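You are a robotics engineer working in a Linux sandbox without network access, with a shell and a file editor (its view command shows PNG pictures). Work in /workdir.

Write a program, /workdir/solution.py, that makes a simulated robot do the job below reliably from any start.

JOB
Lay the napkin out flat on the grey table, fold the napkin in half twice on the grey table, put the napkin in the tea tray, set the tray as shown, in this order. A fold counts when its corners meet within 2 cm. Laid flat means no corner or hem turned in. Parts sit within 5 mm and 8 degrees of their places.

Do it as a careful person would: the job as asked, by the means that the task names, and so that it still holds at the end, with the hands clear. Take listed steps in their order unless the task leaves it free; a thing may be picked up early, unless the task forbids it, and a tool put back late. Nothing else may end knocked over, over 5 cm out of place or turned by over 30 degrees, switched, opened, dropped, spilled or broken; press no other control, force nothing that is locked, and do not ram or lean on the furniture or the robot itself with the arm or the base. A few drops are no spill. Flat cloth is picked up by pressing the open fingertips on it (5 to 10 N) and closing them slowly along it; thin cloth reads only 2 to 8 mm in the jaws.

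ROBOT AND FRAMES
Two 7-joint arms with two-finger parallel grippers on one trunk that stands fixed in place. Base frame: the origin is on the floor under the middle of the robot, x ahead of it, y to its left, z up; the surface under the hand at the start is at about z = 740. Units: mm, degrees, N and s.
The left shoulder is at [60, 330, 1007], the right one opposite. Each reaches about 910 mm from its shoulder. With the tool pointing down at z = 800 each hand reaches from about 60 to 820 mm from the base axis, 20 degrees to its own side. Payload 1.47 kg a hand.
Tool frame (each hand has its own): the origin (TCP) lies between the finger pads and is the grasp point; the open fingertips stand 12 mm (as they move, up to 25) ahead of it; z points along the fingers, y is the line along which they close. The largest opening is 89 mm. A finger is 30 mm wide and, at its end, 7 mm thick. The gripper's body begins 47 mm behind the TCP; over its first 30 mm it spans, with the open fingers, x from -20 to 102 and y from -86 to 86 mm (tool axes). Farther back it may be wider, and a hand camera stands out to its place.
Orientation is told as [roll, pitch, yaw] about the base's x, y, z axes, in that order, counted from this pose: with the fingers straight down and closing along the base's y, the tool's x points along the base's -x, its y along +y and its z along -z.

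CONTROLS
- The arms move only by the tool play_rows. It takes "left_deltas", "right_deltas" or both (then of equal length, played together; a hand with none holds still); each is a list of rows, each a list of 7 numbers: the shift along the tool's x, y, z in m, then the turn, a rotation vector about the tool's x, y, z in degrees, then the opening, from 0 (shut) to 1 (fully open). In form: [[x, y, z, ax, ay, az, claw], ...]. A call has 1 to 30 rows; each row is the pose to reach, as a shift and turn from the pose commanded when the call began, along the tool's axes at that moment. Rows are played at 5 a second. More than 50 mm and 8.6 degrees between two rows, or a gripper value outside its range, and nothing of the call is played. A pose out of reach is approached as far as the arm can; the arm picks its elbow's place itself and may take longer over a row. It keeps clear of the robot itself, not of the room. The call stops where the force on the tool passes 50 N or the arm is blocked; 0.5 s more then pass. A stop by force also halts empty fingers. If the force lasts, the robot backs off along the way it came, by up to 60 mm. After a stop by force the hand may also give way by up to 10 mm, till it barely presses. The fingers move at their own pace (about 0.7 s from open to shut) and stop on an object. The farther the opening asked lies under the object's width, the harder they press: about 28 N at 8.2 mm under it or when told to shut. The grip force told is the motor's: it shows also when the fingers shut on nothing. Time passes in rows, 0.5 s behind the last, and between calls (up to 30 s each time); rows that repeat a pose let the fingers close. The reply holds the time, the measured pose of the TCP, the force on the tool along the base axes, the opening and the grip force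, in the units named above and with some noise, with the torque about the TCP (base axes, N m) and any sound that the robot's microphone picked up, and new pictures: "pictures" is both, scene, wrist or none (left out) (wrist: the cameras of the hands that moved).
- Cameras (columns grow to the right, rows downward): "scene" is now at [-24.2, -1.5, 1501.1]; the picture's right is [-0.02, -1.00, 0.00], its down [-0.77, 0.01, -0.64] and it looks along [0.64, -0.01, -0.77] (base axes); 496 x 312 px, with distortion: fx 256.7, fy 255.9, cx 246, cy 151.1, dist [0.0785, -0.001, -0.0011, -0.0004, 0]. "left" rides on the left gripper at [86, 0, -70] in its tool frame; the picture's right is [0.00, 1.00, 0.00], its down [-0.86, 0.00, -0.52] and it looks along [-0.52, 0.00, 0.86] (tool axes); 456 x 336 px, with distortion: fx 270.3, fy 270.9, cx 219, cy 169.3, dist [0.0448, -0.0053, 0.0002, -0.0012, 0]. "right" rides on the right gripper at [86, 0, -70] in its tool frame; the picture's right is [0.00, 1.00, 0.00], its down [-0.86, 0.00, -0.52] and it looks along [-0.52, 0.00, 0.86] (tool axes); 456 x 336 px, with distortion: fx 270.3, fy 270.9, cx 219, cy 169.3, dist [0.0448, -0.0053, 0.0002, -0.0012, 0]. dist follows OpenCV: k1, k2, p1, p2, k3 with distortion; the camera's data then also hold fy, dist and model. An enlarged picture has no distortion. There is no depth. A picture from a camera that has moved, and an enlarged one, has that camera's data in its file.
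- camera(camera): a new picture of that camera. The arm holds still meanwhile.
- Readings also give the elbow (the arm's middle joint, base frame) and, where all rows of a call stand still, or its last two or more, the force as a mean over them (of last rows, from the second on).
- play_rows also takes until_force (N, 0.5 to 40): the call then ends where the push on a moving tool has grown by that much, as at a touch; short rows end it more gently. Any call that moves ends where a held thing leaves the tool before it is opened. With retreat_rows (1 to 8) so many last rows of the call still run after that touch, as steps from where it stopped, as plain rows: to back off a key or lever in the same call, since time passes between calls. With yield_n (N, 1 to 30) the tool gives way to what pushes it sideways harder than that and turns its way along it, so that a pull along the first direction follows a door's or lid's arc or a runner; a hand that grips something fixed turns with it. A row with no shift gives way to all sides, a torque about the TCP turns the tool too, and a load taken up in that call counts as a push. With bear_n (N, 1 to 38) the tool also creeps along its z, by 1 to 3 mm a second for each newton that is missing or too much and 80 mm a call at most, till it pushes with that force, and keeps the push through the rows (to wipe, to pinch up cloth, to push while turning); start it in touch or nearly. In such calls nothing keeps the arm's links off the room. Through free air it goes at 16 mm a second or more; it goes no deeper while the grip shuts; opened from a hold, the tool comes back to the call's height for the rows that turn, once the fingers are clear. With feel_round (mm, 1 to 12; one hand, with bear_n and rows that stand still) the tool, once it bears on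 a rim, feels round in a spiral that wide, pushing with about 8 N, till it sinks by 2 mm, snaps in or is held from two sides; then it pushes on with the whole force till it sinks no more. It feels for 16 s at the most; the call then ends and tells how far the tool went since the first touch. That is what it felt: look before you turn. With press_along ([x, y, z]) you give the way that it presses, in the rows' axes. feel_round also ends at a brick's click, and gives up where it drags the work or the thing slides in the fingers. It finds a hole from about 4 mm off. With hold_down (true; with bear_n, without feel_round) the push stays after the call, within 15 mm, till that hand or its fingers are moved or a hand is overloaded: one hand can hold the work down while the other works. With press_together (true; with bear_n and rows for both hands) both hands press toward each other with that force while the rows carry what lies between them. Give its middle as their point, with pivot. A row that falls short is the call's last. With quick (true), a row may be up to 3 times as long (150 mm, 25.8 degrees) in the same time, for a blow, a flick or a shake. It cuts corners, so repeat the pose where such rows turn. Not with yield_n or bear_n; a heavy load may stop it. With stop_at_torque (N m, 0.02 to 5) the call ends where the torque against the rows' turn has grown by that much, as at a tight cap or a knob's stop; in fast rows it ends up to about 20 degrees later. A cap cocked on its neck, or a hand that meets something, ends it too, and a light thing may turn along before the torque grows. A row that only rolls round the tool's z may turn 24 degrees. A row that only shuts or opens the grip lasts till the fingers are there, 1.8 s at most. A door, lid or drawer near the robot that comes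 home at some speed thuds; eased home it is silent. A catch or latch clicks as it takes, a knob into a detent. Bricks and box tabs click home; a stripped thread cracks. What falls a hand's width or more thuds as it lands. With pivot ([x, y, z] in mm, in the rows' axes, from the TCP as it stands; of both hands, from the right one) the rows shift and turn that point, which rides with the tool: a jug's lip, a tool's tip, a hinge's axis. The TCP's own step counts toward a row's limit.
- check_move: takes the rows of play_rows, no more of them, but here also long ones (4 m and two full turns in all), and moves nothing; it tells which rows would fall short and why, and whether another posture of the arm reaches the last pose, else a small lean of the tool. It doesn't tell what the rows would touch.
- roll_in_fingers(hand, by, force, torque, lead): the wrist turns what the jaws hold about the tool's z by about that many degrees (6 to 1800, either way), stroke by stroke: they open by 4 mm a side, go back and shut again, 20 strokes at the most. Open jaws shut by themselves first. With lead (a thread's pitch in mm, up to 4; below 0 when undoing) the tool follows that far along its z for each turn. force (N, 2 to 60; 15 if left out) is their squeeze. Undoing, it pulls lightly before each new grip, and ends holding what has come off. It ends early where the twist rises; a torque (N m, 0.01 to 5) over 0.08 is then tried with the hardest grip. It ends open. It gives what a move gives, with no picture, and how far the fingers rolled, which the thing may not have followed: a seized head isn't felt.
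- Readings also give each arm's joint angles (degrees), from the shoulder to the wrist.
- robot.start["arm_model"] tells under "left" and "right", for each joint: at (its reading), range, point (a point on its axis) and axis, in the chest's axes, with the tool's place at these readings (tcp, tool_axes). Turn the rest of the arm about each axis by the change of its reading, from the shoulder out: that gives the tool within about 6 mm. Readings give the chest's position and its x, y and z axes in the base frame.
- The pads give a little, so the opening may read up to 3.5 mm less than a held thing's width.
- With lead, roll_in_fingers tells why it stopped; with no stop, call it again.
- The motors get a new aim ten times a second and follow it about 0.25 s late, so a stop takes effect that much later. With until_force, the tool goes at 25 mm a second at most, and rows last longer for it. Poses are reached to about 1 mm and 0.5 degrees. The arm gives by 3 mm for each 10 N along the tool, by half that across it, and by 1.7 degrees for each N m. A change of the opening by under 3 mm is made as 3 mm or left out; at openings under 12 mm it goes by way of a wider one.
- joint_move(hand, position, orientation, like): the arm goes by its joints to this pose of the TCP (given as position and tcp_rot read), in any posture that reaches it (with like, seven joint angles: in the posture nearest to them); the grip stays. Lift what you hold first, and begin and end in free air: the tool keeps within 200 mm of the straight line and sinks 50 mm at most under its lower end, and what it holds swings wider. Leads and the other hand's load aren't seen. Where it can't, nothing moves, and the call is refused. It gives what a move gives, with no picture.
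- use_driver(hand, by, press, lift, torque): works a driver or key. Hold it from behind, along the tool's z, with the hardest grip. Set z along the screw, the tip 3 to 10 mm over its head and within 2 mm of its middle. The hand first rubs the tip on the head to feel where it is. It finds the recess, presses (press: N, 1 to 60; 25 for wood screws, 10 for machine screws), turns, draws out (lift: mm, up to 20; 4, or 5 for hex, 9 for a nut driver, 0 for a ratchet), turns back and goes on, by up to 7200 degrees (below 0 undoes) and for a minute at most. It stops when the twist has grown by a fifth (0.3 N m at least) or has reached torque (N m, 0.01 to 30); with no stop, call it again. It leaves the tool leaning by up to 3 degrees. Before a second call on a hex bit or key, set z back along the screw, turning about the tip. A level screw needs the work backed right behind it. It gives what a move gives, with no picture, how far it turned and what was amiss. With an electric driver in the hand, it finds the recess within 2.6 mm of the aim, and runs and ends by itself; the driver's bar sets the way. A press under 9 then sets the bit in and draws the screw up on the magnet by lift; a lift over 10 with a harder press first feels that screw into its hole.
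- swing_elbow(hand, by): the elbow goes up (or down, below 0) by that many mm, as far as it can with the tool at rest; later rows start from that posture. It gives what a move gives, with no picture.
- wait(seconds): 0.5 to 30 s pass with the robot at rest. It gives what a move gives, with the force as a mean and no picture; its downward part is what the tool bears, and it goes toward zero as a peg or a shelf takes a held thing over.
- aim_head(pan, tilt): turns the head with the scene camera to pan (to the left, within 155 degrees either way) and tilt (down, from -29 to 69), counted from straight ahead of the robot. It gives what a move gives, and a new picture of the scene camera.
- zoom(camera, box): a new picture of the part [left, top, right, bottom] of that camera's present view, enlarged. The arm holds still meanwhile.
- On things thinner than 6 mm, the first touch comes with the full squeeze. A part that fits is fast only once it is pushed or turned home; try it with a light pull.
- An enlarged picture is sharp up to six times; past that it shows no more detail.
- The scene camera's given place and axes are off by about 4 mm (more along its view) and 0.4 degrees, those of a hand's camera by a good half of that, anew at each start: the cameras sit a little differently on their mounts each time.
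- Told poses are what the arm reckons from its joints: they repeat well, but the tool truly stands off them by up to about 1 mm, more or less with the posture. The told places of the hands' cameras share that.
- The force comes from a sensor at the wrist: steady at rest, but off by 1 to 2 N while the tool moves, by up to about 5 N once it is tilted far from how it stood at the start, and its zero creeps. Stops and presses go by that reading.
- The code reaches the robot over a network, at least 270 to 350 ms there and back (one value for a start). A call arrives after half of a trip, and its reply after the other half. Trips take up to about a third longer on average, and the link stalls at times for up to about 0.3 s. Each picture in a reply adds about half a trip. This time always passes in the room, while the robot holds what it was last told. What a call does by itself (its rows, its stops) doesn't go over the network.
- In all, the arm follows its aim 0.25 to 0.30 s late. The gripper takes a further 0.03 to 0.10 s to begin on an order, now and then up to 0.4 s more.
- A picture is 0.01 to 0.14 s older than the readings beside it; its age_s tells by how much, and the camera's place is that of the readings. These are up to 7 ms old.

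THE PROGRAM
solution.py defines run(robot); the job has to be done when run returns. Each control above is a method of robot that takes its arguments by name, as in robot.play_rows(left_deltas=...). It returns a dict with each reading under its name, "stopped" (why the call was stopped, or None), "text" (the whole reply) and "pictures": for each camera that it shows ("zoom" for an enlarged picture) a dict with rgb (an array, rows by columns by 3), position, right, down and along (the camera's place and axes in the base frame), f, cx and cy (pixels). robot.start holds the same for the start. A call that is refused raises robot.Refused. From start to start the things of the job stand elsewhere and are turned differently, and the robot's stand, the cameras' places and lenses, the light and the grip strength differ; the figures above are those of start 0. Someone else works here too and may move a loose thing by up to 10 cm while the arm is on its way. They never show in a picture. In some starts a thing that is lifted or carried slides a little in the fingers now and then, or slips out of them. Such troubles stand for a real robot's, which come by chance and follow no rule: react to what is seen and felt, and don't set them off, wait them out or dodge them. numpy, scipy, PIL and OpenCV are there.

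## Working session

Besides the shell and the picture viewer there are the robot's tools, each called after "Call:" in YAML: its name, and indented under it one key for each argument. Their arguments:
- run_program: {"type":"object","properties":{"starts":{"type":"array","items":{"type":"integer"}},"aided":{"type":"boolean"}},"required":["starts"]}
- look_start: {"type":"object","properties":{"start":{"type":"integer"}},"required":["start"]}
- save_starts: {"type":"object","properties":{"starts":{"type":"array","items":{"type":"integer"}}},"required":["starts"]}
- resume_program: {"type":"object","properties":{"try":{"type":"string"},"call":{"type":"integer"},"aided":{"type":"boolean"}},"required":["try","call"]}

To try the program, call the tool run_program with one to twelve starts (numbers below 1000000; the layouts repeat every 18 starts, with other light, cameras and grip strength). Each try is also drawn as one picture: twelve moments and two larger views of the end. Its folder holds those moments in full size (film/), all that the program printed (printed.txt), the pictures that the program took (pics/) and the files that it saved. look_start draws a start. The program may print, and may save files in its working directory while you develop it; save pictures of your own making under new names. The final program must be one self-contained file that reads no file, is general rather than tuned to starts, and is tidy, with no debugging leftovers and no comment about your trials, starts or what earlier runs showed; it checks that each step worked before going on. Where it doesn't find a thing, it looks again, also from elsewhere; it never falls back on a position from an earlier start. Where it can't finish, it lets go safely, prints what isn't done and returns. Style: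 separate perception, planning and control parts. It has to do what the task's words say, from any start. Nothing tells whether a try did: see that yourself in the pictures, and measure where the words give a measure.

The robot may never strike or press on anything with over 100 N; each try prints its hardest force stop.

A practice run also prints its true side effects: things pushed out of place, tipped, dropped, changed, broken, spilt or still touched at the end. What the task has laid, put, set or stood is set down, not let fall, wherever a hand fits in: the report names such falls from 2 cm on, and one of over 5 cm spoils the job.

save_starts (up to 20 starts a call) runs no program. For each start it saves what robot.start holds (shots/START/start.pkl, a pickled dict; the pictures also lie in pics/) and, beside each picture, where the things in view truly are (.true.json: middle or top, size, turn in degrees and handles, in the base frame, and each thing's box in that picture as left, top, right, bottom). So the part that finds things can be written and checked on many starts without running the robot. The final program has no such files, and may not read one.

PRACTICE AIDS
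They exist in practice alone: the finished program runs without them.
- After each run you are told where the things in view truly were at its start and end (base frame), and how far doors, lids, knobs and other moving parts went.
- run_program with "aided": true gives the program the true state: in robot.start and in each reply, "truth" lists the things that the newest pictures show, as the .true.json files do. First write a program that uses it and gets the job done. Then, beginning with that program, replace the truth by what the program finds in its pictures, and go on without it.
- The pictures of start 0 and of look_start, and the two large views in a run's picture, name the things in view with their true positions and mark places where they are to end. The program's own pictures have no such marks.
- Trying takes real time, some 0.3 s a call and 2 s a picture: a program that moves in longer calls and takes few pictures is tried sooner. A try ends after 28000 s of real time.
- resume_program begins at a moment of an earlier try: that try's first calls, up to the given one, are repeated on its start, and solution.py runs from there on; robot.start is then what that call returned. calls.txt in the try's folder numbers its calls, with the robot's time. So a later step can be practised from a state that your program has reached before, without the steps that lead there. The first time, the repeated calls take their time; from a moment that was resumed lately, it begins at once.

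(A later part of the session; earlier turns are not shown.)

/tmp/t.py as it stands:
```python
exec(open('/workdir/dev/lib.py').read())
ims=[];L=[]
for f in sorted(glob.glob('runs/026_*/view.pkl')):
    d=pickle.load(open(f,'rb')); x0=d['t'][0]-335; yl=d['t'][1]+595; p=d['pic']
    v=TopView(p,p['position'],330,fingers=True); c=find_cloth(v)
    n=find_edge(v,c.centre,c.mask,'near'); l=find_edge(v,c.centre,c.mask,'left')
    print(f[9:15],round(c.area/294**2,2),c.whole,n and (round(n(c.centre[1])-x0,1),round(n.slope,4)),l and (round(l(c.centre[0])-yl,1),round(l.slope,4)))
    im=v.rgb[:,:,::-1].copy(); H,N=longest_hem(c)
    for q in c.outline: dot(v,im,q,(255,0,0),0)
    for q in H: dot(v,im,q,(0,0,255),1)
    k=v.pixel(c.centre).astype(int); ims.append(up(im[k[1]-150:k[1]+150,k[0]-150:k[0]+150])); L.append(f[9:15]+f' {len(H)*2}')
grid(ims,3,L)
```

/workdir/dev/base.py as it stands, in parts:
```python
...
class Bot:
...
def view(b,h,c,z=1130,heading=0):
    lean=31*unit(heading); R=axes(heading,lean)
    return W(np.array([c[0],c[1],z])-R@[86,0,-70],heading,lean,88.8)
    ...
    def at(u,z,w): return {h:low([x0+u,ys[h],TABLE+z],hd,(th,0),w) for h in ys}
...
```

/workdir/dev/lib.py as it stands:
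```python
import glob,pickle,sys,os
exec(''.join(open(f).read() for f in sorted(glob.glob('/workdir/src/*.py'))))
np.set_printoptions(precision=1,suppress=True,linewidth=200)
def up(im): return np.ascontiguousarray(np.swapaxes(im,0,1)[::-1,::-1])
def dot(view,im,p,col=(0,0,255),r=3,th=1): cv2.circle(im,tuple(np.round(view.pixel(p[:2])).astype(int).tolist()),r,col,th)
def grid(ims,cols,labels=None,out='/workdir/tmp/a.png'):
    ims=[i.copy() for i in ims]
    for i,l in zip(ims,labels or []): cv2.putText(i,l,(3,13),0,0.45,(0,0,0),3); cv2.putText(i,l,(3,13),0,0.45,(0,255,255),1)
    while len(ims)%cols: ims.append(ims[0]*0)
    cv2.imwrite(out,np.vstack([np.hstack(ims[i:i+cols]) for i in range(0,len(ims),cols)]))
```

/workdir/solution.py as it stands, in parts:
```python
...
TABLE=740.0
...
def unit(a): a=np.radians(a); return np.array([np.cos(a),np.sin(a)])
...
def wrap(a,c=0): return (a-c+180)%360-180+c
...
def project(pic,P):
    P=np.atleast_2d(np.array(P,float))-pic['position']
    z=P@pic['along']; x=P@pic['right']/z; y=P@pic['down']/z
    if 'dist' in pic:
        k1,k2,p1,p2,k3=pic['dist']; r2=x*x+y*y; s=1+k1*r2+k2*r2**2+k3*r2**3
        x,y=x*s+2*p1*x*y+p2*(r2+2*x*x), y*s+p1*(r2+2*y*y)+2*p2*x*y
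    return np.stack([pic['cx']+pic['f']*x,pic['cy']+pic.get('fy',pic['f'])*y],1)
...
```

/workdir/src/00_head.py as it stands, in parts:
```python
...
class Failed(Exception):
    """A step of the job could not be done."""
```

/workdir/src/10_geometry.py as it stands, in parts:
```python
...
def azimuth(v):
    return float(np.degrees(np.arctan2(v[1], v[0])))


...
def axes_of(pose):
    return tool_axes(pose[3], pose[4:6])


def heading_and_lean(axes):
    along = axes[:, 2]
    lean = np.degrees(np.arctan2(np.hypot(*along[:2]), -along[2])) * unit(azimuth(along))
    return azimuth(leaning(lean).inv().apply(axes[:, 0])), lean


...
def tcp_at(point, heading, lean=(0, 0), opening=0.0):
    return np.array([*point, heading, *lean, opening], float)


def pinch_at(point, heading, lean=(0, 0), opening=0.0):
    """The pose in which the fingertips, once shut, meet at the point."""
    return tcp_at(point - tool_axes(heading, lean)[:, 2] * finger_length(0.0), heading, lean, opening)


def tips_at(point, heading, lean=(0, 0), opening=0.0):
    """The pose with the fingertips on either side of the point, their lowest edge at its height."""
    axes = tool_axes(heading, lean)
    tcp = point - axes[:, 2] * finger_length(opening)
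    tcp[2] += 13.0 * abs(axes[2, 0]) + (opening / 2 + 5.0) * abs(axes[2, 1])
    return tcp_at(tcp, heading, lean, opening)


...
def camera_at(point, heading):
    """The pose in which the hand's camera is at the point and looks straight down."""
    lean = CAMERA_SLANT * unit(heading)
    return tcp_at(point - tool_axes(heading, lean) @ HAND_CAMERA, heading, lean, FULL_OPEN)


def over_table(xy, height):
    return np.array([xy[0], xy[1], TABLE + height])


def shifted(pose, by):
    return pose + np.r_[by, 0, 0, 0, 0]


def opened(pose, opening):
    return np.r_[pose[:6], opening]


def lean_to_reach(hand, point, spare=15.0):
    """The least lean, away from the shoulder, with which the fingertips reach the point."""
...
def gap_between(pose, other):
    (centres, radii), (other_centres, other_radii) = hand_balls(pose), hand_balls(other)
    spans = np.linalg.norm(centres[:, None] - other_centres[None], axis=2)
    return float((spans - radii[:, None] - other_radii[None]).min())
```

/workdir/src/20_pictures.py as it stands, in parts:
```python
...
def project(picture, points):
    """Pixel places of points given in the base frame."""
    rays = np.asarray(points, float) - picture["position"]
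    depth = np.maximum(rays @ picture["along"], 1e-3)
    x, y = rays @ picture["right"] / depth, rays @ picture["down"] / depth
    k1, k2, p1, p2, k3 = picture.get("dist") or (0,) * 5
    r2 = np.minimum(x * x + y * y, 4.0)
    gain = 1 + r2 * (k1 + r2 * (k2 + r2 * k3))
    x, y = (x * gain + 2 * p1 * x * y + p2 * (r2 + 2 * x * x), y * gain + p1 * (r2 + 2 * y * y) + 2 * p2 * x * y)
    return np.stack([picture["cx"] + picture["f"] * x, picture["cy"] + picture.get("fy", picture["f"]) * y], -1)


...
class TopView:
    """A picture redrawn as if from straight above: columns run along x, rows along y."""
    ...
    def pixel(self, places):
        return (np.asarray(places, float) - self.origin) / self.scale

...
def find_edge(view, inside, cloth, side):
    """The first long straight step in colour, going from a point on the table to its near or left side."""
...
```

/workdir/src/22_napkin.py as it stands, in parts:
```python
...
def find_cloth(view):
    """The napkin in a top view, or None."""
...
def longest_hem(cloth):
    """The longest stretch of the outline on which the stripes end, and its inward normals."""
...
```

View /workdir/tmp/a.png

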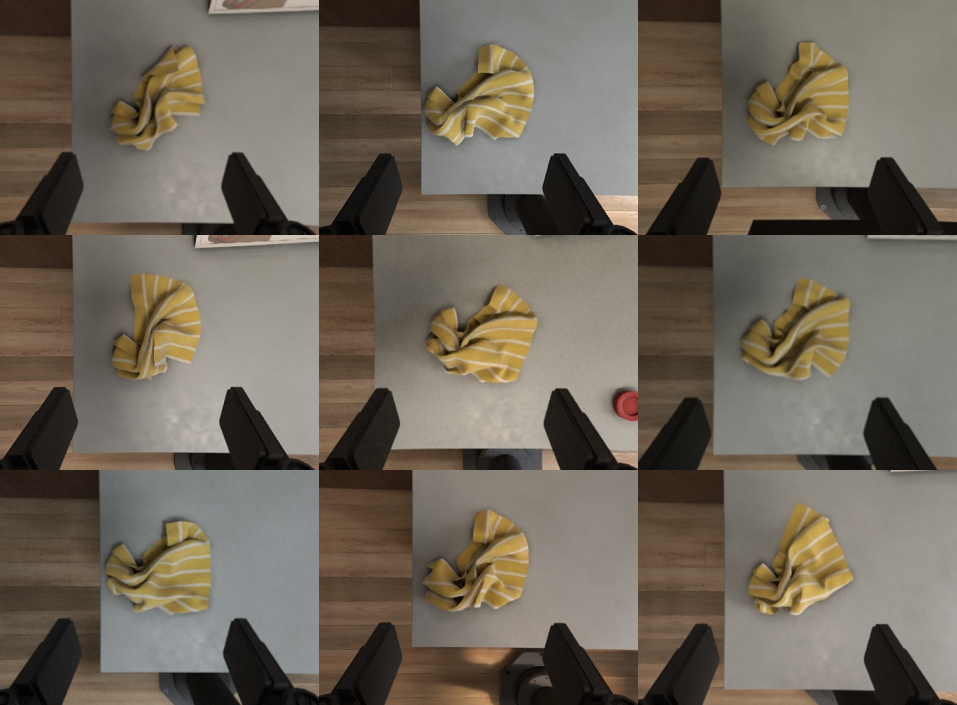

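```bash
cd /workdir; sed -i 's/picture.get("dist") or (0,) \* 5/picture.get("dist", (0,) * 5)/' src/20_pictures.py; rm tmp/a.png; time python3 /tmp/t.py
```

```text
start0 0.25 True (np.float64(-4.5), np.float64(0.0046)) (np.float64(1.8), np.float64(-0.0005))
start2 0.33 True (np.float64(-3.7), np.float64(-0.0024)) (np.float64(3.2), np.float64(0.0037))
start3 0.33 True (np.float64(-7.1), np.float64(-0.0014)) (np.float64(5.5), np.float64(0.0046))
start4 0.31 True (np.float64(-3.0), np.float64(-0.0011)) (np.float64(9.1), np.float64(0.0023))
start5 0.32 True (np.float64(-4.5), np.float64(0.001)) (np.float64(3.6), np.float64(0.0))
start6 0.34 True (np.float64(-11.2), np.float64(0.0014)) (np.float64(8.9), np.float64(-0.0))
start7 0.34 True (np.float64(-2.9), np.float64(0.0078)) (np.float64(6.0), np.float64(0.0014))
start8 0.31 True (np.float64(-5.3), np.float64(0.0046)) (np.float64(2.1), np.float64(-0.0044))
start9 0.31 True (np.float64(-4.5), np.float64(0.0013)) (np.float64(3.3), np.float64(0.0007))
real	0m3.177s
user	0m3.009s
sys	0m0.393s
```

View /workdir/tmp/a.png

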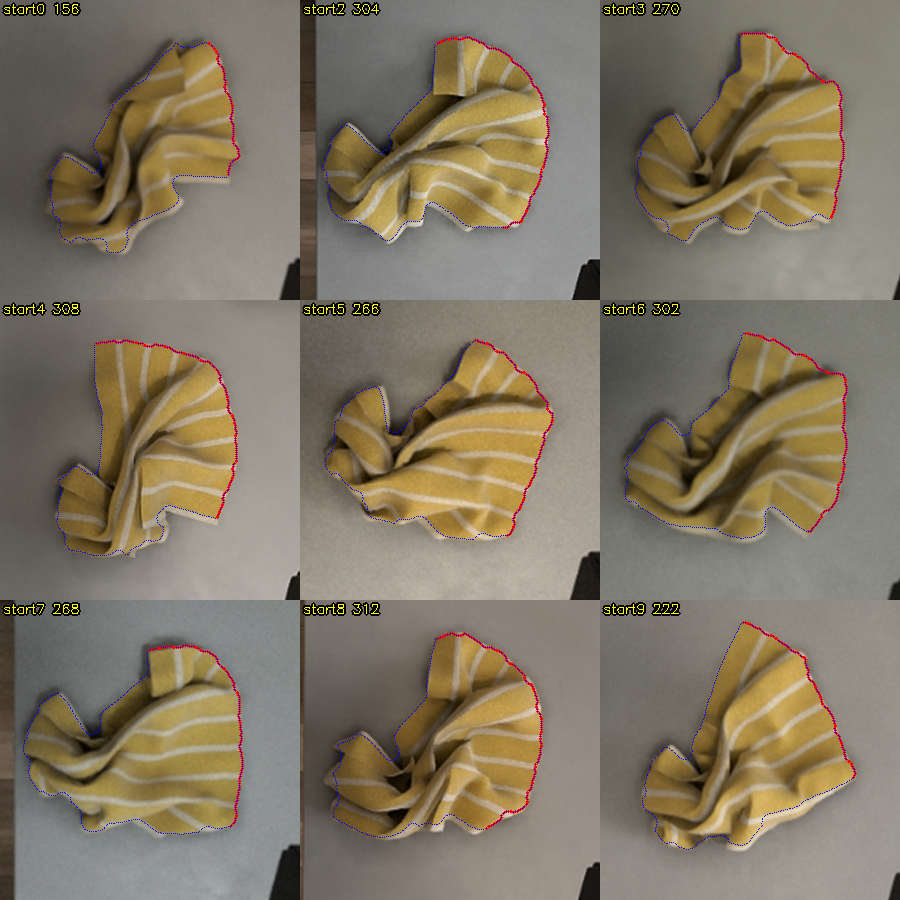

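```bash
cd /workdir; cat > /tmp/t2.py <<'E'
exec(open('/workdir/dev/lib.py').read())
np.set_printoptions(precision=2)
for s in (6,4,2):
    d=pickle.load(open(f'runs/026_start{s}/view.pkl','rb')); x0=d['t'][0]-335; yl=d['t'][1]+595; p=d['pic']
    print(s,{k:(np.round(v,3).tolist() if k not in('model',) else v) for k,v in p.items() if k!='rgb'})
    v=TopView(p,p['position'],330,fingers=True)
    us=np.arange(-16,8,2.); 
    print('near',us); print(np.mean([v.at(v.rgb[...,1].astype(float),np.stack([x0+us,us*0+p['position'][1]+k],1)) for k in range(0,40,2)],0).round())
    print('left',-us); print(np.mean([v.at(v.rgb[...,1].astype(float),np.stack([us*0+x0+60+k,yl-us],1)) for k in range(0,40,2)],0).round())
E
python3 /tmp/t2.py
```

```text
6 {'position': [510.8, 261.4, 1129.9], 'right': [0.001, -1.0, 0.002], 'down': [-1.0, -0.001, 0.005], 'along': [-0.005, -0.002, -1.0], 'f': 270.3, 'cx': 219.0, 'cy': 169.3, 'fy': 270.9, 'dist': [0.045, -0.005, 0.0, -0.001, 0.0], 'model': 'radial', 'age_s': 0.117}
near [-16. -14. -12. -10.  -8.  -6.  -4.  -2.   0.   2.   4.   6.]
[ 92.  91.  99. 122. 134. 135. 135. 134. 134. 135. 135. 135.]
left [16. 14. 12. 10.  8.  6.  4.  2. -0. -2. -4. -6.]
[ 63.  62.  64.  81. 112. 125. 126. 126. 126. 126. 127. 127.]
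4 {'position': [561.8, 355.2, 1130.0], 'right': [0.0, -1.0, -0.0], 'down': [-1.0, -0.0, -0.002], 'along': [0.002, 0.0, -1.0], 'f': 270.3, 'cx': 219.0, 'cy': 169.3, 'fy': 270.9, 'dist': [0.045, -0.005, 0.0, -0.001, 0.0], 'model': 'radial', 'age_s': 0.017}
near [-16. -14. -12. -10.  -8.  -6.  -4.  -2.   0.   2.   4.   6.]
[ 87.  89.  90.  88.  89.  92.  89. 129. 140. 138. 138. 137.]
left [16. 14. 12. 10.  8.  6.  4.  2. -0. -2. -4. -6.]
[ 35.  35.  35.  36.  46.  59.  72.  84.  97. 108. 108. 108.]
2 {'position': [465.6, 305.5, 1130.0], 'right': [-0.001, -1.0, -0.003], 'down': [-1.0, 0.001, 0.001], 'along': [-0.001, 0.003, -1.0], 'f': 270.3, 'cx': 219.0, 'cy': 169.3, 'fy': 270.9, 'dist': [0.045, -0.005, 0.0, -0.001, 0.0], 'model': 'radial', 'age_s': 0.027}
near [-16. -14. -12. -10.  -8.  -6.  -4.  -2.   0.   2.   4.   6.]
[ 90.  87.  88.  82.  81.  75.  98. 141. 139. 139. 139. 139.]
left [16. 14. 12. 10.  8.  6.  4.  2. -0. -2. -4. -6.]
[ 70.  70.  70.  70.  71.  70.  68.  92. 126. 126. 126. 126.]
```

```bash
cd /workdir; cat > /tmp/t2.py <<'E'
exec(open('/workdir/dev/lib.py').read())
ims=[]
for s in (6,4,3):
    d=pickle.load(open(f'runs/026_start{s}/view.pkl','rb')); x0=d['t'][0]-335; yl=d['t'][1]+595; p=d['pic']; z=d['zoom']
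    print(s,p['position'],z['position'],z['f'],z['cx'],z['cy'],z['age_s'])
    for q in (p,z):
        v=TopView(q,p['position'],260); c=find_cloth(v); print(c.centre,c.area,c.outline.min(0),c.outline.max(0))
    v=TopView(p,p['position'],260); im=v.rgb[:,:,::-1].copy()
    for k in range(0,500,10): dot(v,im,[x0,yl-k],r=0); dot(v,im,[x0+k,yl],r=0)
    for q in [t for t in d['truth'] if t['name']=='napkin'][0]['own_corners']: dot(v,im,q,r=2)
    ims.append(up(im)[60:,:400])
grid(ims,3)
E
python3 /tmp/t2.py; cat runs/026_start6/calls.txt
```

```text
6 [ 510.8  261.4 1129.9] [ 510.9  261.4 1129.9] 437.9 229.1 197.6 0.131
[548.6 238.5] 29799.0 [458.8 141.4] [663.8 363.1]
[548.5 238.2] 29618.0 [458.8 141.4] [663.8 362.9]
4 [ 561.8  355.2 1130. ] [ 561.9  355.1 1130. ] 437.9 227.5 195.9 0.042
[617.6 346.2] 26753.0 [510.8 259.2] [725.8 439.2]
[617.4 345.9] 26791.0 [509.8 259.2] [725.8 439.2]
3 [ 397.5  373.9 1129.9] [ 397.5  373.9 1129.9] 437.9 227.5 195.9 0.052
[437.5 350.5] 28194.0 [345.5 255.9] [552.5 463.9]
[436.8 350.4] 28204.0 [344.6 255.9] [552.5 463.9]
1 3.9 s joint_move
2 8.5 s joint_move
3 8.8 s camera
4 9.3 s zoom
```

View /workdir/tmp/a.png

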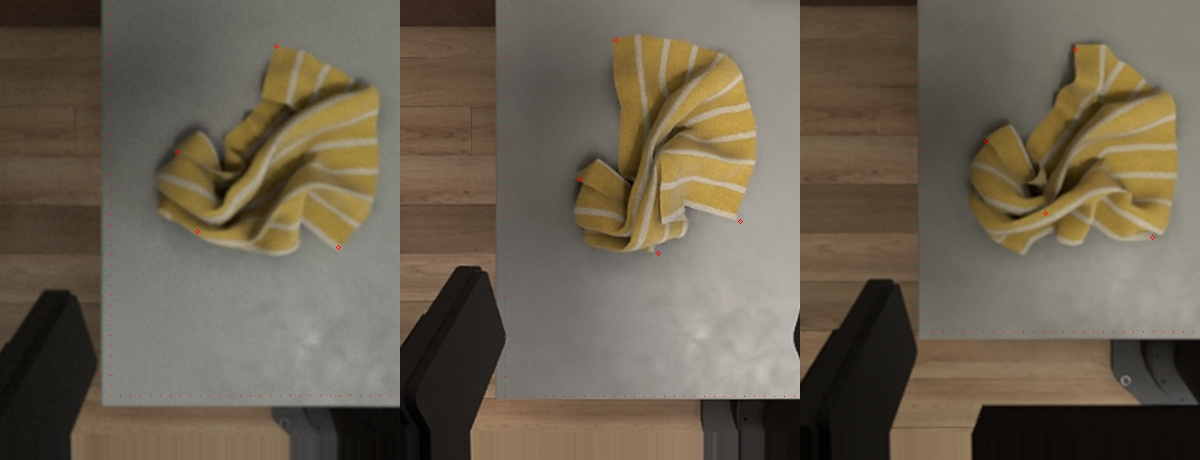

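```bash
cd /workdir/src; cat > 40_control.py <<'E'
# ----------------------------------------------------------------------------
# Control
# ----------------------------------------------------------------------------

class Arms:
    """Moves the hands along poses and keeps the robot's latest readings."""

    def __init__(self, robot):
        self.robot = robot
        self.readings = dict(robot.start)
        self.opening = {hand: 0.0 if self.readings[hand + "_grip_force"] > 10 else self.width(hand) for hand in HANDS}

    def note(self, reply):
        self.readings.update(reply)
        return reply

    def width(self, hand):
        return self.readings[hand + "_gripper_width"]

    def force(self, hand):
        return np.array(self.readings[hand + "_ft_force"])

    def measured(self, hand):
        """Where the hand stands, its opening being the one last asked for."""
        axes = Rotation.from_euler("xyz", self.readings[hand + "_tcp_rot"], degrees=True).as_matrix()
        heading, lean = heading_and_lean(axes @ np.diag([-1.0, 1.0, -1.0]))
        position = np.array(self.readings[hand + "_position"], float)
        return tcp_at(position, wrap(heading, azimuth(position - SHOULDER[hand])), lean, self.opening[hand])

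    def pose(self, hand):
        """Where the hand was told to stand: it gives way to the force on it."""
        pose, force = self.measured(hand), self.force(hand)
        if np.linalg.norm(force) < 2.5:
            return pose
        axes = axes_of(pose)
        return shifted(pose, -axes @ (axes.T @ force * [0.15, 0.15, 0.3]))

    def move(self, ways, step=45.0, turn=8.0, **options):
        """Takes each named hand through its list of poses, the hands in step with each other."""
        now = {hand: self.pose(hand) for hand in ways}
        rows = {hand: [] for hand in ways}
        for goals in zip(*ways.values()):
            goals = {hand: np.array(goal, float) for hand, goal in zip(ways, goals)}
            count = 1
            for hand, goal in goals.items():
                goal[3] = wrap(goal[3], azimuth(goal[:3] - SHOULDER[hand]))
                change = goal - now[hand]
                count = max(count, np.linalg.norm(change[:3]) / step, np.linalg.norm(change[3:6]) / turn)
            for hand, goal in goals.items():
                rows[hand] += list(np.linspace(now[hand], goal, int(np.ceil(count)) + 1)[1:])
            now = goals
        return self.play(rows, **options)

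    def go(self, hand, *poses, **options):
        return self.move({hand: poses}, **options)

    def play(self, rows, **options):
        count = len(next(iter(rows.values())))
        base = {hand: self.pose(hand) for hand in HANDS}
        if min(gap_between(*(rows[h][k] if h in rows else base[h] for h in HANDS)) for k in range(count)) < 0:
            raise Failed("the hands would meet")
        for first in range(0, count, 30):
            deltas = {}
            for hand in rows:
                part = rows[hand][first:first + 30]
                deltas[hand + "_deltas"] = [self.row(base[hand], pose) for pose in part]
                base[hand], self.opening[hand] = part[-1], part[-1][6]
            reply = self.note(self.robot.play_rows(**deltas, **options))
            if reply["stopped"]:
                if "until_force" not in options:
                    raise Failed("a move was stopped: " + reply["stopped"])
                break
        return reply

    @staticmethod
    def row(base, pose):
        back = axes_of(base).T
        turn = Rotation.from_matrix(back @ axes_of(pose)).as_rotvec(degrees=True)
        return np.r_[back @ (pose[:3] - base[:3]) / 1000, turn, np.clip(pose[6] / FULL_OPEN, 0, 1)].tolist()

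    def swing(self, hand, pose):
        """Goes through free air to the pose, ending in the arm's plain elbow-up posture."""
        out = azimuth(pose[:3] - SHOULDER[hand])
        side = 1 if hand == "left" else -1
        angles = Rotation.from_matrix(axes_of(pose) @ np.diag([-1.0, 1.0, -1.0])).as_euler("xyz", degrees=True)
        self.note(self.robot.joint_move(hand=hand, position=pose[:3].tolist(), orientation=angles.tolist(),
                                        like=[-side * out, 0, 0, 100, 0, 70, side * wrap(pose[3] - out)]))
        if abs(self.opening[hand] - pose[6]) > 1:
            self.go(hand, pose, pose, pose)

    def rise(self, hands, by, opening=None):
        poses = {hand: shifted(self.pose(hand), [0, 0, by]) for hand in hands}
        self.move({hand: [pose if opening is None else opened(pose, opening)] for hand, pose in poses.items()})

    def touch(self, hand, towards):
        """Creeps along the given shift until the tool meets something. Tells where, or None."""
        reply = self.go(hand, shifted(self.pose(hand), towards), step=2.0, until_force=3.0)
        return self.measured(hand) if reply["stopped"] else None

    def picture(self, camera):
        return self.note(self.robot.camera(camera=camera))["pictures"][camera]

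    def close_up(self, camera, picture, points):
        """An enlarged picture of the part of the camera's present view that holds the points."""
        pixels = project(picture, points)
        size = np.array(picture["rgb"].shape[1::-1], float)
        half = size * min(0.5, max((np.ptp(pixels, axis=0) / 2 / size).max(), 1 / 12))
        middle = np.clip((pixels.min(0) + pixels.max(0)) / 2, half, size - half)
        box = np.r_[middle - half, middle + half].round().astype(int).tolist()
        return self.note(self.robot.zoom(camera=camera, box=box))["pictures"]["zoom"]


E
cat > 30_planning.py <<'E'
# ----------------------------------------------------------------------------
# Planning
# ----------------------------------------------------------------------------

Grip = namedtuple("Grip", "place heading")
PINCH_OPENING = 50.0


def plan_hem_pinches(cloth, inset):
    """For each hand a place just inside the napkin's longest free hem, closing along that hem."""
    hem, inward = longest_hem(cloth)
    inward = ndimage.gaussian_filter1d(inward, 8, axis=0, mode="nearest")
    for margin in range(min(25, len(hem) // 5), -1, -3):
        ends = [Grip(hem[k] + inset * unit(azimuth(inward[k])), azimuth(-inward[k])) for k in (-1 - margin, margin)]
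        if not -50 < azimuth(ends[0].place - ends[1].place) < 130:
            ends = [Grip(end.place, end.heading + 180) for end in ends[::-1]]
        poses = [tips_at(over_table(end.place, 0), end.heading, opening=PINCH_OPENING) for end in ends]
        if gap_between(*poses) > 10:
            return dict(zip(HANDS, ends))
    return None


E
cat > 50_napkin_steps.py <<'E'
# ----------------------------------------------------------------------------
# Steps: the napkin
# ----------------------------------------------------------------------------

PARKED = {"left": tcp_at([400, 400, 1050], 0, opening=FULL_OPEN),
          "right": tcp_at([430, -260, 1000], 30, opening=FULL_OPEN)}
VIEW_HEIGHT = 390.0


class NapkinWork:
    """Spreads, folds and stows the napkin."""

    def __init__(self, arms):
        self.arms = arms
        self.near = self.left = None  # the table's edges
        self.lane = None              # y along which the napkin is spread
        self.cloth = None             # the napkin as last seen

    def look(self, centre):
        """Looks down on the napkin with the left hand's camera."""
        self.arms.go("right", PARKED["right"])
        for _ in range(3):
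            self.arms.swing("left", camera_at(over_table(centre - [35, 0], VIEW_HEIGHT), 0))
            picture = self.arms.picture("left")
            self.cloth = find_cloth(TopView(picture, picture["position"], 330, fingers=True))
            if self.cloth is None or self.cloth.whole:
                break
            centre = self.cloth.centre
        if self.cloth is None:
            raise Failed("the napkin is not to be seen")
        return self.cloth

    def slide(self, starts, goals, opening):
        """Presses the fingertips on the cloth and draws it over the table."""
        def tips(hand, grip, height):
            lean = lean_to_reach(hand, over_table(grip.place, 0))
            return tips_at(over_table(grip.place, height), grip.heading, lean, opening)

        self.arms.move({h: [tips(h, starts[h], 80), tips(h, starts[h], 8)] for h in starts})
        self.arms.move({h: [tips(h, starts[h], 3)] * 4 + [tips(h, goals[h], 3)] * 2 for h in starts},
                       step=18, turn=5, bear_n=4)
        self.arms.rise(starts, 70)

    def pinch(self, grips):
        """Pinches the cloth up with both hands at once. Tells whether both hold it."""
        def tips(hand, height, opening=PINCH_OPENING):
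            return opened(tips_at(over_table(grips[hand].place, height), grips[hand].heading, opening=PINCH_OPENING), opening)

        self.arms.move({h: [tips(h, 130), tips(h, 8)] for h in grips})
        closing = [PINCH_OPENING] * 5 + list(np.linspace(PINCH_OPENING, 0, 11))
        self.arms.move({h: [tips(h, 3, opening) for opening in closing] for h in grips}, bear_n=7)
        self.arms.rise(grips, 50)
        return all(self.arms.width(h) > 0.7 for h in grips)

    def hang(self):
        """Lifts the cloth that both hands hold and pulls it taut between them."""
        left, right = (self.arms.pose(h) for h in HANDS)
        middle, span = (left[:2] + right[:2]) / 2, left[:2] - right[:2]
        goal = np.array([self.near(self.lane) + 150, self.lane])
        ways = {h: [] for h in HANDS}
        for share in np.linspace(0.2, 1, 5):
            centre = middle + share * (goal - middle)
            half = np.linalg.norm(span) / 2 * unit(azimuth(span) + share * (90 - azimuth(span)))
            for hand, start, side in (("left", left, 1), ("right", right, -1)):
                height = start[2] + share * (TABLE + 300 - start[2])
                ways[hand].append(tcp_at([*(centre + side * half), height], start[3] * (1 - share)))
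        self.arms.move(ways, step=35)
        more = (NAPKIN - np.linalg.norm(span)) / 2
        self.arms.move({h: [shifted(ways[h][-1], [0, side * more, 0])] for h, side in zip(HANDS, (1, -1))},
                       step=4, until_force=2.5)

    def draw_over_edge(self, slack, end):
        """Lets the cloth hang beyond the near edge and draws it over that edge onto the table."""
        held = {h: self.arms.measured(h) for h in HANDS}
        half = (held["left"][1] - held["right"][1] - slack) / 2

        def poses(inward, height, lean):
            result = {}
            for hand, side in zip(HANDS, (1, -1)):
                point = over_table([self.near(self.lane) + inward, self.lane + side * half], height)
                needed = lean_to_reach(hand, point)
                result[hand] = pinch_at(point, held[hand][3], needed if needed.any() else (lean, 0))
            return result

        path = [poses(*p) for p in ((60, 335, 0), (-45, 335, 0), (-45, 335, 0), (-45, 205, 0), (0, 125, 0),
                                    (150, 55, 0), (end, 22, 0))]
        self.arms.move({h: [p[h] for p in path] for h in HANDS}, step=30)
        self.arms.move({h: [opened(path[-1][h], 45)] * 3 + [opened(shifted(path[-1][h], [15, 0, 90]), 45)] for h in HANDS},
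                       step=25)

    def spread_from_hem(self, inset):
        """Takes the crumpled napkin by a free hem and draws it out over the table's edge."""
        grips = plan_hem_pinches(self.cloth, inset)
        middle = (grips["left"].place + grips["right"].place) / 2
        if any(lean_to_reach(h, over_table(grips[h].place, 0)).any() for h in HANDS):
            goal = np.array([self.near(self.lane) + 170, self.lane - 40])
            start = (middle + self.cloth.centre) / 2
            heading = azimuth(grips["left"].place - grips["right"].place) - 90
            self.slide({"left": Grip(start, heading)}, {"left": Grip(start + goal - middle, heading)}, 70)
            grips = plan_hem_pinches(self.look(self.cloth.centre + goal - middle), inset)
        if not self.pinch(grips):
            self.arms.rise(HANDS, 60, 50)
            return
        self.hang()
        self.draw_over_edge(6, 300)


E
cd ..; cat > dev/hooks.py <<'E'
# ---- development hooks ----
import pickle,time
np.set_printoptions(precision=1,suppress=True,linewidth=200)
LOG=open('log.txt','a')
def log(*a): print(*a,file=LOG,flush=True)
_note=Arms.note
def note(s,r):
    s.n=getattr(s,'n',0)+1
    if r.get('stopped') and 'as much as was asked' not in r['stopped']: log('STOPPED',s.n,r['stopped'])
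    for l in r['text'].split('\n'):
        if 'reach' in l or 'sound' in l or 'heard' in l: log('NOTE',s.n,l[:170])
    return _note(s,r)
Arms.note=note
def truth(a,name): return [t for t in a.readings.get('truth',[]) if t['name']==name]
def tc(a):
    t=truth(a,'napkin'); return np.array(t[0]['own_corners']) if t else np.zeros((4,3))
def rel(a,tag):
    t=truth(a,'napkin')
    log(tag,'n',getattr(a,'n',0),'t',a.readings['time'],*([(tc(a)-[0,0,740]).astype(int).tolist(),t[0]['lies_open'],t[0]['top_z']] if t else []),'w',a.width('left'),a.width('right'))
def show(a,h,tag=''):
    st=a.readings; log(tag,h,'n',getattr(a,'n',0),a.measured(h),'F',st[h+'_ft_force'],'w',a.width(h),'j',np.round(st[h+'_joint angles']).astype(int).tolist())
_look=NapkinWork.look
def look(s,*a,**k):
    c=_look(s,*a,**k); rel(s.arms,'look')
    pickle.dump(dict(pic=c.view.picture,truth=s.arms.readings.get('truth')),open(f'look_{s.arms.n:03d}.pkl','wb'))
    return c
NapkinWork.look=look
def after(cls,name):
    f=getattr(cls,name)
    def g(s,*a,**k):
        r=f(s,*a,**k); rel(s.arms,name+(' '+str(r) if isinstance(r,(bool,np.bool_)) else '')); return r
    setattr(cls,name,g)
def true_lane(a):
    ys=[t['centre'][1]+(175 if t['name'] in('cup board',) else 168 if t['name']=='tea tray' else 30) for t in a.readings['truth'] if 'centre' in t and t['name'] not in('napkin','tea tray leaflet')]
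    return max(max(ys)+28+147,70)
E
cat > dev/e1.py <<'E'
for m in ('pinch','hang','draw_over_edge','slide'): after(NapkinWork,m)
def run(robot):
    a=Arms(robot); w=NapkinWork(a); w.lane=true_lane(a); c=np.array(truth(a,'napkin')[0]['centre'][:2])
    a.swing('right',PARKED['right']); c=w.look(c)
    w.near=find_edge(c.view,c.centre,c.mask,'near'); w.left=find_edge(c.view,c.centre,c.mask,'left'); log('lane',w.lane,w.near,w.left)
    w.spread_from_hem(20)
    w.look(np.array([w.near(w.lane)+170,w.lane]))
E
cat > dev/mk.sh <<'E'
#!/bin/bash
cd /workdir; cat src/*.py dev/hooks.py dev/e1.py > solution.py; python3 -m py_compile solution.py; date
E
chmod +x dev/mk.sh; dev/mk.sh
cat > dev/looks.py <<'E'
exec(open('/workdir/dev/lib.py').read())
# looks.py RUN index(es) cols size
run=sys.argv[1]; idx=eval(sys.argv[2]); cols=int(sys.argv[3]); sc=float(sys.argv[4]) if len(sys.argv)>4 else 1.5
ims=[];L=[]
for d in sorted(glob.glob(f'/workdir/runs/{run}*'),key=lambda d:int(d.split('start')[-1])):
    fs=sorted(glob.glob(d+'/look_*.pkl'))
    for i in (range(len(fs)) if idx is None else idx):
        if not -len(fs)<=i<len(fs): continue
        D=pickle.load(open(fs[i],'rb')); p=D['pic']; v=TopView(p,np.array(p['position'])+[30,0,0],210,sc); im=v.rgb[:,:,::-1].copy()
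        im=up(im)
        for t in D['truth'] or []:
            if t['name']=='napkin':
                for k,q in enumerate(t['own_corners']):
                    u=(len(im)-1-v.pixel(q[:2])[::-1]).round().astype(int).tolist(); cv2.circle(im,u,3,(0,0,255),1); cv2.putText(im,f'{k}:{int(q[2]-740)}',(u[0]+5,u[1]),0,0.35,(255,0,0),1)
        ims.append(im); L.append(d.split('start')[-1]+' '+fs[i][-7:-4])
grid(ims,cols,L)
E
```

```text
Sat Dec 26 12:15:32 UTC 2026
```

Call:
run_program:
  starts: [0,2,3,4,5,7,8,9]
  aided: true

```text
start 0: the program crashed; ended at 9 s after 4 calls; force stops 0; side effects: none; picture: runs/027_start0/film.png
truly, at the start (base frame, mm): napkin middle [649.0, 396.0, 759.0], its own corners [[604.0, 395.0, 742.0], [635.0, 484.0, 752.0], [712.0, 349.0, 785.0], [630.0, 299.0, 741.0]], 28% lying open; grey table top [750.0, -35.0, 740.0], turned 90.0 degrees; tea tray top [669.0, -277.0, 745.0], turned -94.0 degrees; tea tray middle [672.0, -228.0, 749.0], turned -94.0 degrees; red saucer middle [492.0, -37.0, 756.0], turned -118.0 degrees; green tea beaker middle [492.0, -218.0, 774.0], turned -90.0 degrees; red saucer middle [492.0, -146.0, 756.0], turned -90.0 degrees; green tea beaker middle [492.0, -286.0, 774.0], turned -90.0 degrees; copper tea caddy middle [492.0, -354.0, 779.0], turned -90.0 degrees; cup board middle [492.0, -210.0, 744.0], turned -90.0 degrees
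truly, at the end (base frame, mm): napkin middle [649.0, 396.0, 759.0], its own corners [[604.0, 395.0, 742.0], [635.0, 484.0, 752.0], [712.0, 349.0, 785.0], [630.0, 299.0, 741.0]], 28% lying open; grey table top [750.0, -35.0, 740.0], turned 90.0 degrees; tea tray top [669.0, -277.0, 745.0], turned -94.0 degrees; tea tray middle [672.0, -228.0, 749.0], turned -94.0 degrees; red saucer middle [492.0, -37.0, 756.0], turned -118.0 degrees; green tea beaker middle [492.0, -218.0, 774.0], turned -90.0 degrees; red saucer middle [492.0, -146.0, 756.0], turned -90.0 degrees; green tea beaker middle [492.0, -286.0, 774.0], turned -90.0 degrees; copper tea caddy middle [492.0, -354.0, 779.0], turned -90.0 degrees; cup board middle [492.0, -210.0, 744.0], turned -90.0 degrees
Traceback (most recent call last):
  File "solution.py", line 629, in run
    w.spread_from_hem(20)
    ~~~~~~~~~~~~~~~~~^^^^
  File "solution.py", line 575, in spread_from_hem
    middle = (grips["left"].place + grips["right"].place) / 2
              ~~~~~^^^^^^^^
TypeError: 'NoneType' object is not subscriptable

start 2: the program crashed; ended at 11 s after 4 calls; force stops 0; side effects: none; picture: runs/027_start2/film.png
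truly, at the start (base frame, mm): napkin middle [491.0, 306.0, 759.0], its own corners [[437.0, 329.0, 741.0], [508.0, 400.0, 746.0], [609.0, 294.0, 745.0], [447.0, 232.0, 743.0]], 34% lying open; grey table top [650.0, -185.0, 740.0], turned 90.0 degrees; tea tray top [599.0, -429.0, 745.0], turned -93.0 degrees; tea tray middle [602.0, -379.0, 749.0], turned -93.0 degrees; red saucer middle [407.0, -182.0, 755.0], turned -28.0 degrees; green tea beaker middle [392.0, -368.0, 774.0], turned -90.0 degrees; red saucer middle [392.0, -296.0, 756.0], turned -90.0 degrees; green tea beaker middle [401.0, -592.0, 765.0], turned -126.0 degrees; copper tea caddy middle [392.0, -504.0, 779.0], turned -90.0 degrees; cup board middle [392.0, -360.0, 744.0], turned -90.0 degrees
truly, at the end (base frame, mm): napkin middle [491.0, 306.0, 759.0], its own corners [[437.0, 329.0, 741.0], [508.0, 400.0, 746.0], [609.0, 294.0, 745.0], [447.0, 232.0, 743.0]], 34% lying open; grey table top [650.0, -185.0, 740.0], turned 90.0 degrees; tea tray top [599.0, -429.0, 745.0], turned -93.0 degrees; tea tray middle [602.0, -379.0, 749.0], turned -93.0 degrees; red saucer middle [407.0, -182.0, 755.0], turned -28.0 degrees; green tea beaker middle [392.0, -368.0, 774.0], turned -90.0 degrees; red saucer middle [392.0, -296.0, 756.0], turned -90.0 degrees; green tea beaker middle [401.0, -592.0, 765.0], turned -126.0 degrees; copper tea caddy middle [392.0, -504.0, 779.0], turned -90.0 degrees; cup board middle [392.0, -360.0, 744.0], turned -90.0 degrees
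Traceback (most recent call last):
  File "solution.py", line 629, in run
    w.spread_from_hem(20)
    ~~~~~~~~~~~~~~~~~^^^^
  File "solution.py", line 575, in spread_from_hem
    middle = (grips["left"].place + grips["right"].place) / 2
              ~~~~~^^^^^^^^
TypeError: 'NoneType' object is not subscriptable

start 3: the program crashed; ended at 28 s after 7 calls; force stops 0; side effects: tt cloth is still touched; picture: runs/027_start3/film.png
truly, at the start (base frame, mm): napkin middle [423.0, 373.0, 759.0], its own corners [[384.0, 388.0, 741.0], [456.0, 447.0, 746.0], [547.0, 358.0, 755.0], [359.0, 281.0, 741.0]], 33% lying open; grey table top [600.0, -85.0, 740.0], turned 90.0 degrees; tea tray top [528.0, -315.0, 745.0], turned -90.0 degrees; tea tray middle [528.0, -265.0, 749.0], turned -90.0 degrees; red saucer middle [530.0, -32.0, 747.0], turned -64.0 degrees; green tea beaker middle [342.0, -268.0, 774.0], turned -90.0 degrees; red saucer middle [342.0, -196.0, 756.0], turned -90.0 degrees; green tea beaker middle [360.0, -370.0, 774.0], turned 72.0 degrees; copper tea caddy middle [386.0, -475.0, 770.0], turned 126.0 degrees; cup board middle [342.0, -260.0, 744.0], turned -90.0 degrees; tea tray leaflet middle [793.0, 39.0, 873.0], turned -94.0 degrees
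truly, at the end (base frame, mm): napkin middle [423.0, 373.0, 770.0], its own corners [[385.0, 388.0, 741.0], [456.0, 447.0, 746.0], [536.0, 331.0, 785.0], [366.0, 290.0, 775.0]], 26% lying open; tea tray top [528.0, -315.0, 745.0], turned -90.0 degrees; tea tray middle [528.0, -265.0, 749.0], turned -90.0 degrees; red saucer middle [530.0, -32.0, 747.0], turned -64.0 degrees; copper tea caddy middle [386.0, -475.0, 770.0], turned 126.0 degrees; tea tray leaflet middle [793.0, 39.0, 873.0], turned -94.0 degrees
Traceback (most recent call last):
  File "solution.py", line 629, in run
    w.spread_from_hem(20)
    ~~~~~~~~~~~~~~~~~^^^^
  File "solution.py", line 585, in spread_from_hem
    self.hang()
    ~~~~~~~~~^^
  File "solution.py", line 619, in g
    r=f(s,*a,**k); rel(s.arms,name+(' '+str(r) if isinstance(r,(bool,np.bool_)) else '')); return r
  File "solution.py", line 548, in hang
    self.arms.move(ways, step=35)
    ~~~~~~~~~~~~~~^^^^^^^^^^^^^^^
  File "solution.py", line 421, in move
    return self.play(rows, **options)
           ~~~~~~~~~^^^^^^^^^^^^^^^^^
  File "solution.py", line 430, in play
    raise Failed("the hands would meet")
<run_path>.Failed: the hands would meet

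start 4: the program crashed; ended at 35 s after 14 calls; force stops 0; side effects: tt cloth is still touched; picture: runs/027_start4/film.png
truly, at the start (base frame, mm): napkin middle [588.0, 355.0, 759.0], its own corners [[508.0, 356.0, 741.0], [582.0, 435.0, 751.0], [721.0, 398.0, 741.0], [540.0, 274.0, 742.0]], 32% lying open; grey table top [700.0, -85.0, 740.0], turned 90.0 degrees; tea tray top [625.0, -358.0, 745.0], turned -88.0 degrees; tea tray middle [624.0, -308.0, 749.0], turned -88.0 degrees; red saucer middle [458.0, -86.0, 756.0], turned -73.0 degrees; green tea beaker middle [442.0, -268.0, 774.0], turned -90.0 degrees; red saucer middle [442.0, -196.0, 756.0], turned -90.0 degrees; green tea beaker middle [442.0, -336.0, 774.0], turned -90.0 degrees; copper tea caddy middle [442.0, -404.0, 779.0], turned -90.0 degrees; cup board middle [442.0, -260.0, 744.0], turned -90.0 degrees
truly, at the end (base frame, mm): napkin middle [519.0, 155.0, 763.0], its own corners [[429.0, 235.0, 744.0], [606.0, 271.0, 741.0], [617.0, 120.0, 776.0], [472.0, 8.0, 757.0]], 41% lying open; grey table top [700.0, -85.0, 740.0], turned 90.0 degrees; tea tray top [625.0, -358.0, 745.0], turned -88.0 degrees; tea tray middle [624.0, -308.0, 749.0], turned -88.0 degrees; red saucer middle [458.0, -86.0, 756.0], turned -73.0 degrees; green tea beaker middle [442.0, -268.0, 774.0], turned -90.0 degrees; red saucer middle [442.0, -196.0, 756.0], turned -90.0 degrees; green tea beaker middle [442.0, -336.0, 774.0], turned -90.0 degrees; copper tea caddy middle [442.0, -404.0, 779.0], turned -90.0 degrees; tea tray leaflet middle [878.0, 62.0, 873.0], turned -88.0 degrees; cup board middle [442.0, -260.0, 744.0], turned -90.0 degrees
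Traceback (most recent call last):
  File "solution.py", line 629, in run
    w.spread_from_hem(20)
    ~~~~~~~~~~~~~~~~~^^^^
  File "solution.py", line 585, in spread_from_hem
    self.hang()
    ~~~~~~~~~^^
  File "solution.py", line 619, in g
    r=f(s,*a,**k); rel(s.arms,name+(' '+str(r) if isinstance(r,(bool,np.bool_)) else '')); return r
  File "solution.py", line 548, in hang
    self.arms.move(ways, step=35)
    ~~~~~~~~~~~~~~^^^^^^^^^^^^^^^
  File "solution.py", line 421, in move
    return self.play(rows, **options)
           ~~~~~~~~~^^^^^^^^^^^^^^^^^
  File "solution.py", line 430, in play
    raise Failed("the hands would meet")
<run_path>.Failed: the hands would meet

start 5: the program crashed; ended at 19 s after 6 calls; force stops 1, the hardest at 50 N; side effects: tt cloth is still touched; picture: runs/027_start5/film.png
truly, at the start (base frame, mm): napkin middle [630.0, 164.0, 759.0], its own corners [[588.0, 214.0, 750.0], [688.0, 228.0, 746.0], [744.0, 111.0, 741.0], [573.0, 102.0, 743.0]], 33% lying open; grey table top [750.0, -235.0, 740.0], turned 90.0 degrees; tea tray top [684.0, -475.0, 745.0], turned -91.0 degrees; tea tray middle [685.0, -425.0, 749.0], turned -91.0 degrees; red saucer middle [502.0, -143.0, 747.0], turned -31.0 degrees; green tea beaker middle [492.0, -418.0, 774.0], turned -90.0 degrees; red saucer middle [492.0, -346.0, 756.0], turned -90.0 degrees; green tea beaker middle [503.0, -503.0, 774.0], turned -147.0 degrees; copper tea caddy middle [510.0, -636.0, 770.0], turned 136.0 degrees; cup board middle [492.0, -410.0, 744.0], turned -90.0 degrees
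truly, at the end (base frame, mm): napkin middle [628.0, 162.0, 757.0], its own corners [[588.0, 217.0, 749.0], [688.0, 228.0, 746.0], [750.0, 106.0, 741.0], [572.0, 104.0, 741.0]], 35% lying open; tea tray middle [685.0, -425.0, 749.0], turned -91.0 degrees; red saucer middle [502.0, -143.0, 747.0], turned -31.0 degrees; green tea beaker middle [503.0, -503.0, 774.0], turned -147.0 degrees; copper tea caddy middle [510.0, -636.0, 770.0], turned 136.0 degrees; tea tray leaflet middle [953.0, -158.0, 873.0], turned -84.0 degrees
Traceback (most recent call last):
  File "solution.py", line 629, in run
    w.spread_from_hem(20)
    ~~~~~~~~~~~~~~~~~^^^^
  File "solution.py", line 582, in spread_from_hem
    if not self.pinch(grips):
           ~~~~~~~~~~^^^^^^^
  File "solution.py", line 619, in g
    r=f(s,*a,**k); rel(s.arms,name+(' '+str(r) if isinstance(r,(bool,np.bool_)) else '')); return r
  File "solution.py", line 532, in pinch
    self.arms.move({h: [tips(h, 3, opening) for opening in closing] for h in grips}, bear_n=7)
    ~~~~~~~~~~~~~~^^^^^^^^^^^^^^^^^^^^^^^^^^^^^^^^^^^^^^^^^^^^^^^^^^^^^^^^^^^^^^^^^^^^^^^^^^^^
  File "solution.py", line 421, in move
    return self.play(rows, **options)
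           ~~~~~~~~~^^^^^^^^^^^^^^^^^
  File "solution.py", line 440, in play
    raise Failed("a move was stopped: " + reply["stopped"])
<run_path>.Failed: a move was stopped: stopped in row 5 (left hand): the force on the tool passed its limit at 50 N (the readings are from after the stop); the commanded pose is now the measured one

start 7: the program ran to its end; ended at 51 s after 19 calls; force stops 0; side effects: none; picture: runs/027_start7/film.png
truly, at the start (base frame, mm): napkin middle [511.0, 256.0, 761.0], its own corners [[458.0, 283.0, 741.0], [546.0, 337.0, 746.0], [605.0, 231.0, 767.0], [462.0, 174.0, 742.0]], 33% lying open; grey table top [650.0, -235.0, 740.0], turned 90.0 degrees; tea tray top [607.0, -469.0, 745.0], turned -90.0 degrees; tea tray middle [607.0, -419.0, 749.0], turned -90.0 degrees; red saucer middle [392.0, -270.0, 756.0], turned -90.0 degrees; green tea beaker middle [415.0, -419.0, 774.0], turned -19.0 degrees; red saucer middle [392.0, -346.0, 756.0], turned -90.0 degrees; green tea beaker middle [417.0, -639.0, 765.0], turned -41.0 degrees; copper tea caddy middle [469.0, -495.0, 771.0], turned 71.0 degrees; cup board middle [392.0, -410.0, 744.0], turned -90.0 degrees
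truly, at the end (base frame, mm): napkin middle [493.0, 54.0, 745.0], its own corners [[372.0, -91.0, 748.0], [346.0, 181.0, 741.0], [622.0, 178.0, 741.0], [613.0, 10.0, 741.0]], 79% lying open; grey table top [650.0, -235.0, 740.0], turned 90.0 degrees; tea tray top [607.0, -469.0, 745.0], turned -90.0 degrees; tea tray middle [607.0, -419.0, 749.0], turned -90.0 degrees; red saucer middle [392.0, -270.0, 756.0], turned -90.0 degrees; green tea beaker middle [415.0, -419.0, 774.0], turned -19.0 degrees; red saucer middle [392.0, -346.0, 756.0], turned -90.0 degrees; green tea beaker middle [417.0, -639.0, 765.0], turned -41.0 degrees; copper tea caddy middle [469.0, -495.0, 771.0], turned 71.0 degrees; cup board middle [392.0, -410.0, 744.0], turned -90.0 degrees

start 8: the program crashed; ended at 9 s after 4 calls; force stops 0; side effects: none; picture: runs/027_start8/film.png
truly, at the start (base frame, mm): napkin middle [606.0, 389.0, 758.0], its own corners [[557.0, 414.0, 741.0], [623.0, 482.0, 755.0], [736.0, 383.0, 741.0], [553.0, 331.0, 741.0]], 33% lying open; grey table top [800.0, -85.0, 740.0], turned 90.0 degrees; tea tray top [740.0, -330.0, 745.0], turned -95.0 degrees; tea tray middle [744.0, -280.0, 749.0], turned -95.0 degrees; red saucer middle [606.0, -27.0, 747.0], turned 66.0 degrees; green tea beaker middle [542.0, -281.0, 774.0], turned -89.0 degrees; red saucer middle [542.0, -209.0, 756.0], turned -89.0 degrees; green tea beaker middle [543.0, -349.0, 774.0], turned -89.0 degrees; copper tea caddy middle [557.0, -503.0, 762.0], turned -177.0 degrees; cup board middle [542.0, -273.0, 744.0], turned -89.0 degrees
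truly, at the end (base frame, mm): napkin middle [606.0, 389.0, 758.0], its own corners [[557.0, 414.0, 741.0], [623.0, 482.0, 755.0], [736.0, 383.0, 741.0], [553.0, 331.0, 741.0]], 33% lying open; grey table top [800.0, -85.0, 740.0], turned 90.0 degrees; tea tray top [740.0, -330.0, 745.0], turned -95.0 degrees; tea tray middle [744.0, -280.0, 749.0], turned -95.0 degrees; red saucer middle [606.0, -27.0, 747.0], turned 66.0 degrees; green tea beaker middle [542.0, -281.0, 774.0], turned -89.0 degrees; red saucer middle [542.0, -209.0, 756.0], turned -89.0 degrees; green tea beaker middle [543.0, -349.0, 774.0], turned -89.0 degrees; copper tea caddy middle [557.0, -503.0, 762.0], turned -177.0 degrees; cup board middle [542.0, -273.0, 744.0], turned -89.0 degrees
Traceback (most recent call last):
  File "solution.py", line 629, in run
    w.spread_from_hem(20)
    ~~~~~~~~~~~~~~~~~^^^^
  File "solution.py", line 575, in spread_from_hem
    middle = (grips["left"].place + grips["right"].place) / 2
              ~~~~~^^^^^^^^
TypeError: 'NoneType' object is not subscriptable

start 9: the program ran to its end; ended at 46 s after 15 calls; force stops 0; side effects: none; picture: runs/027_start9/film.png
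truly, at the start (base frame, mm): napkin middle [492.0, 276.0, 756.0], its own corners [[419.0, 277.0, 741.0], [499.0, 358.0, 748.0], [640.0, 265.0, 741.0], [499.0, 182.0, 743.0]], 33% lying open; grey table top [600.0, -185.0, 740.0], turned 90.0 degrees; tea tray top [535.0, -421.0, 745.0], turned -93.0 degrees; tea tray middle [538.0, -371.0, 749.0], turned -93.0 degrees; red saucer middle [341.0, -187.0, 756.0], turned -21.0 degrees; green tea beaker middle [342.0, -368.0, 774.0], turned -90.0 degrees; red saucer middle [342.0, -296.0, 756.0], turned -90.0 degrees; green tea beaker middle [342.0, -436.0, 774.0], turned -90.0 degrees; copper tea caddy middle [391.0, -586.0, 770.0], turned 116.0 degrees; cup board middle [342.0, -360.0, 744.0], turned -90.0 degrees
truly, at the end (base frame, mm): napkin middle [435.0, 54.0, 743.0], its own corners [[293.0, -47.0, 741.0], [293.0, 189.0, 741.0], [582.0, 184.0, 741.0], [562.0, -23.0, 742.0]], 84% lying open; grey table top [600.0, -185.0, 740.0], turned 90.0 degrees; tea tray top [535.0, -421.0, 745.0], turned -93.0 degrees; tea tray middle [538.0, -371.0, 749.0], turned -93.0 degrees; red saucer middle [341.0, -187.0, 756.0], turned -21.0 degrees; green tea beaker middle [342.0, -368.0, 774.0], turned -90.0 degrees; red saucer middle [342.0, -296.0, 756.0], turned -90.0 degrees; green tea beaker middle [342.0, -436.0, 774.0], turned -90.0 degrees; copper tea caddy middle [391.0, -586.0, 770.0], turned 116.0 degrees; cup board middle [342.0, -360.0, 744.0], turned -90.0 degrees; tea tray leaflet middle [795.0, -124.0, 873.0], turned -89.0 degrees
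```

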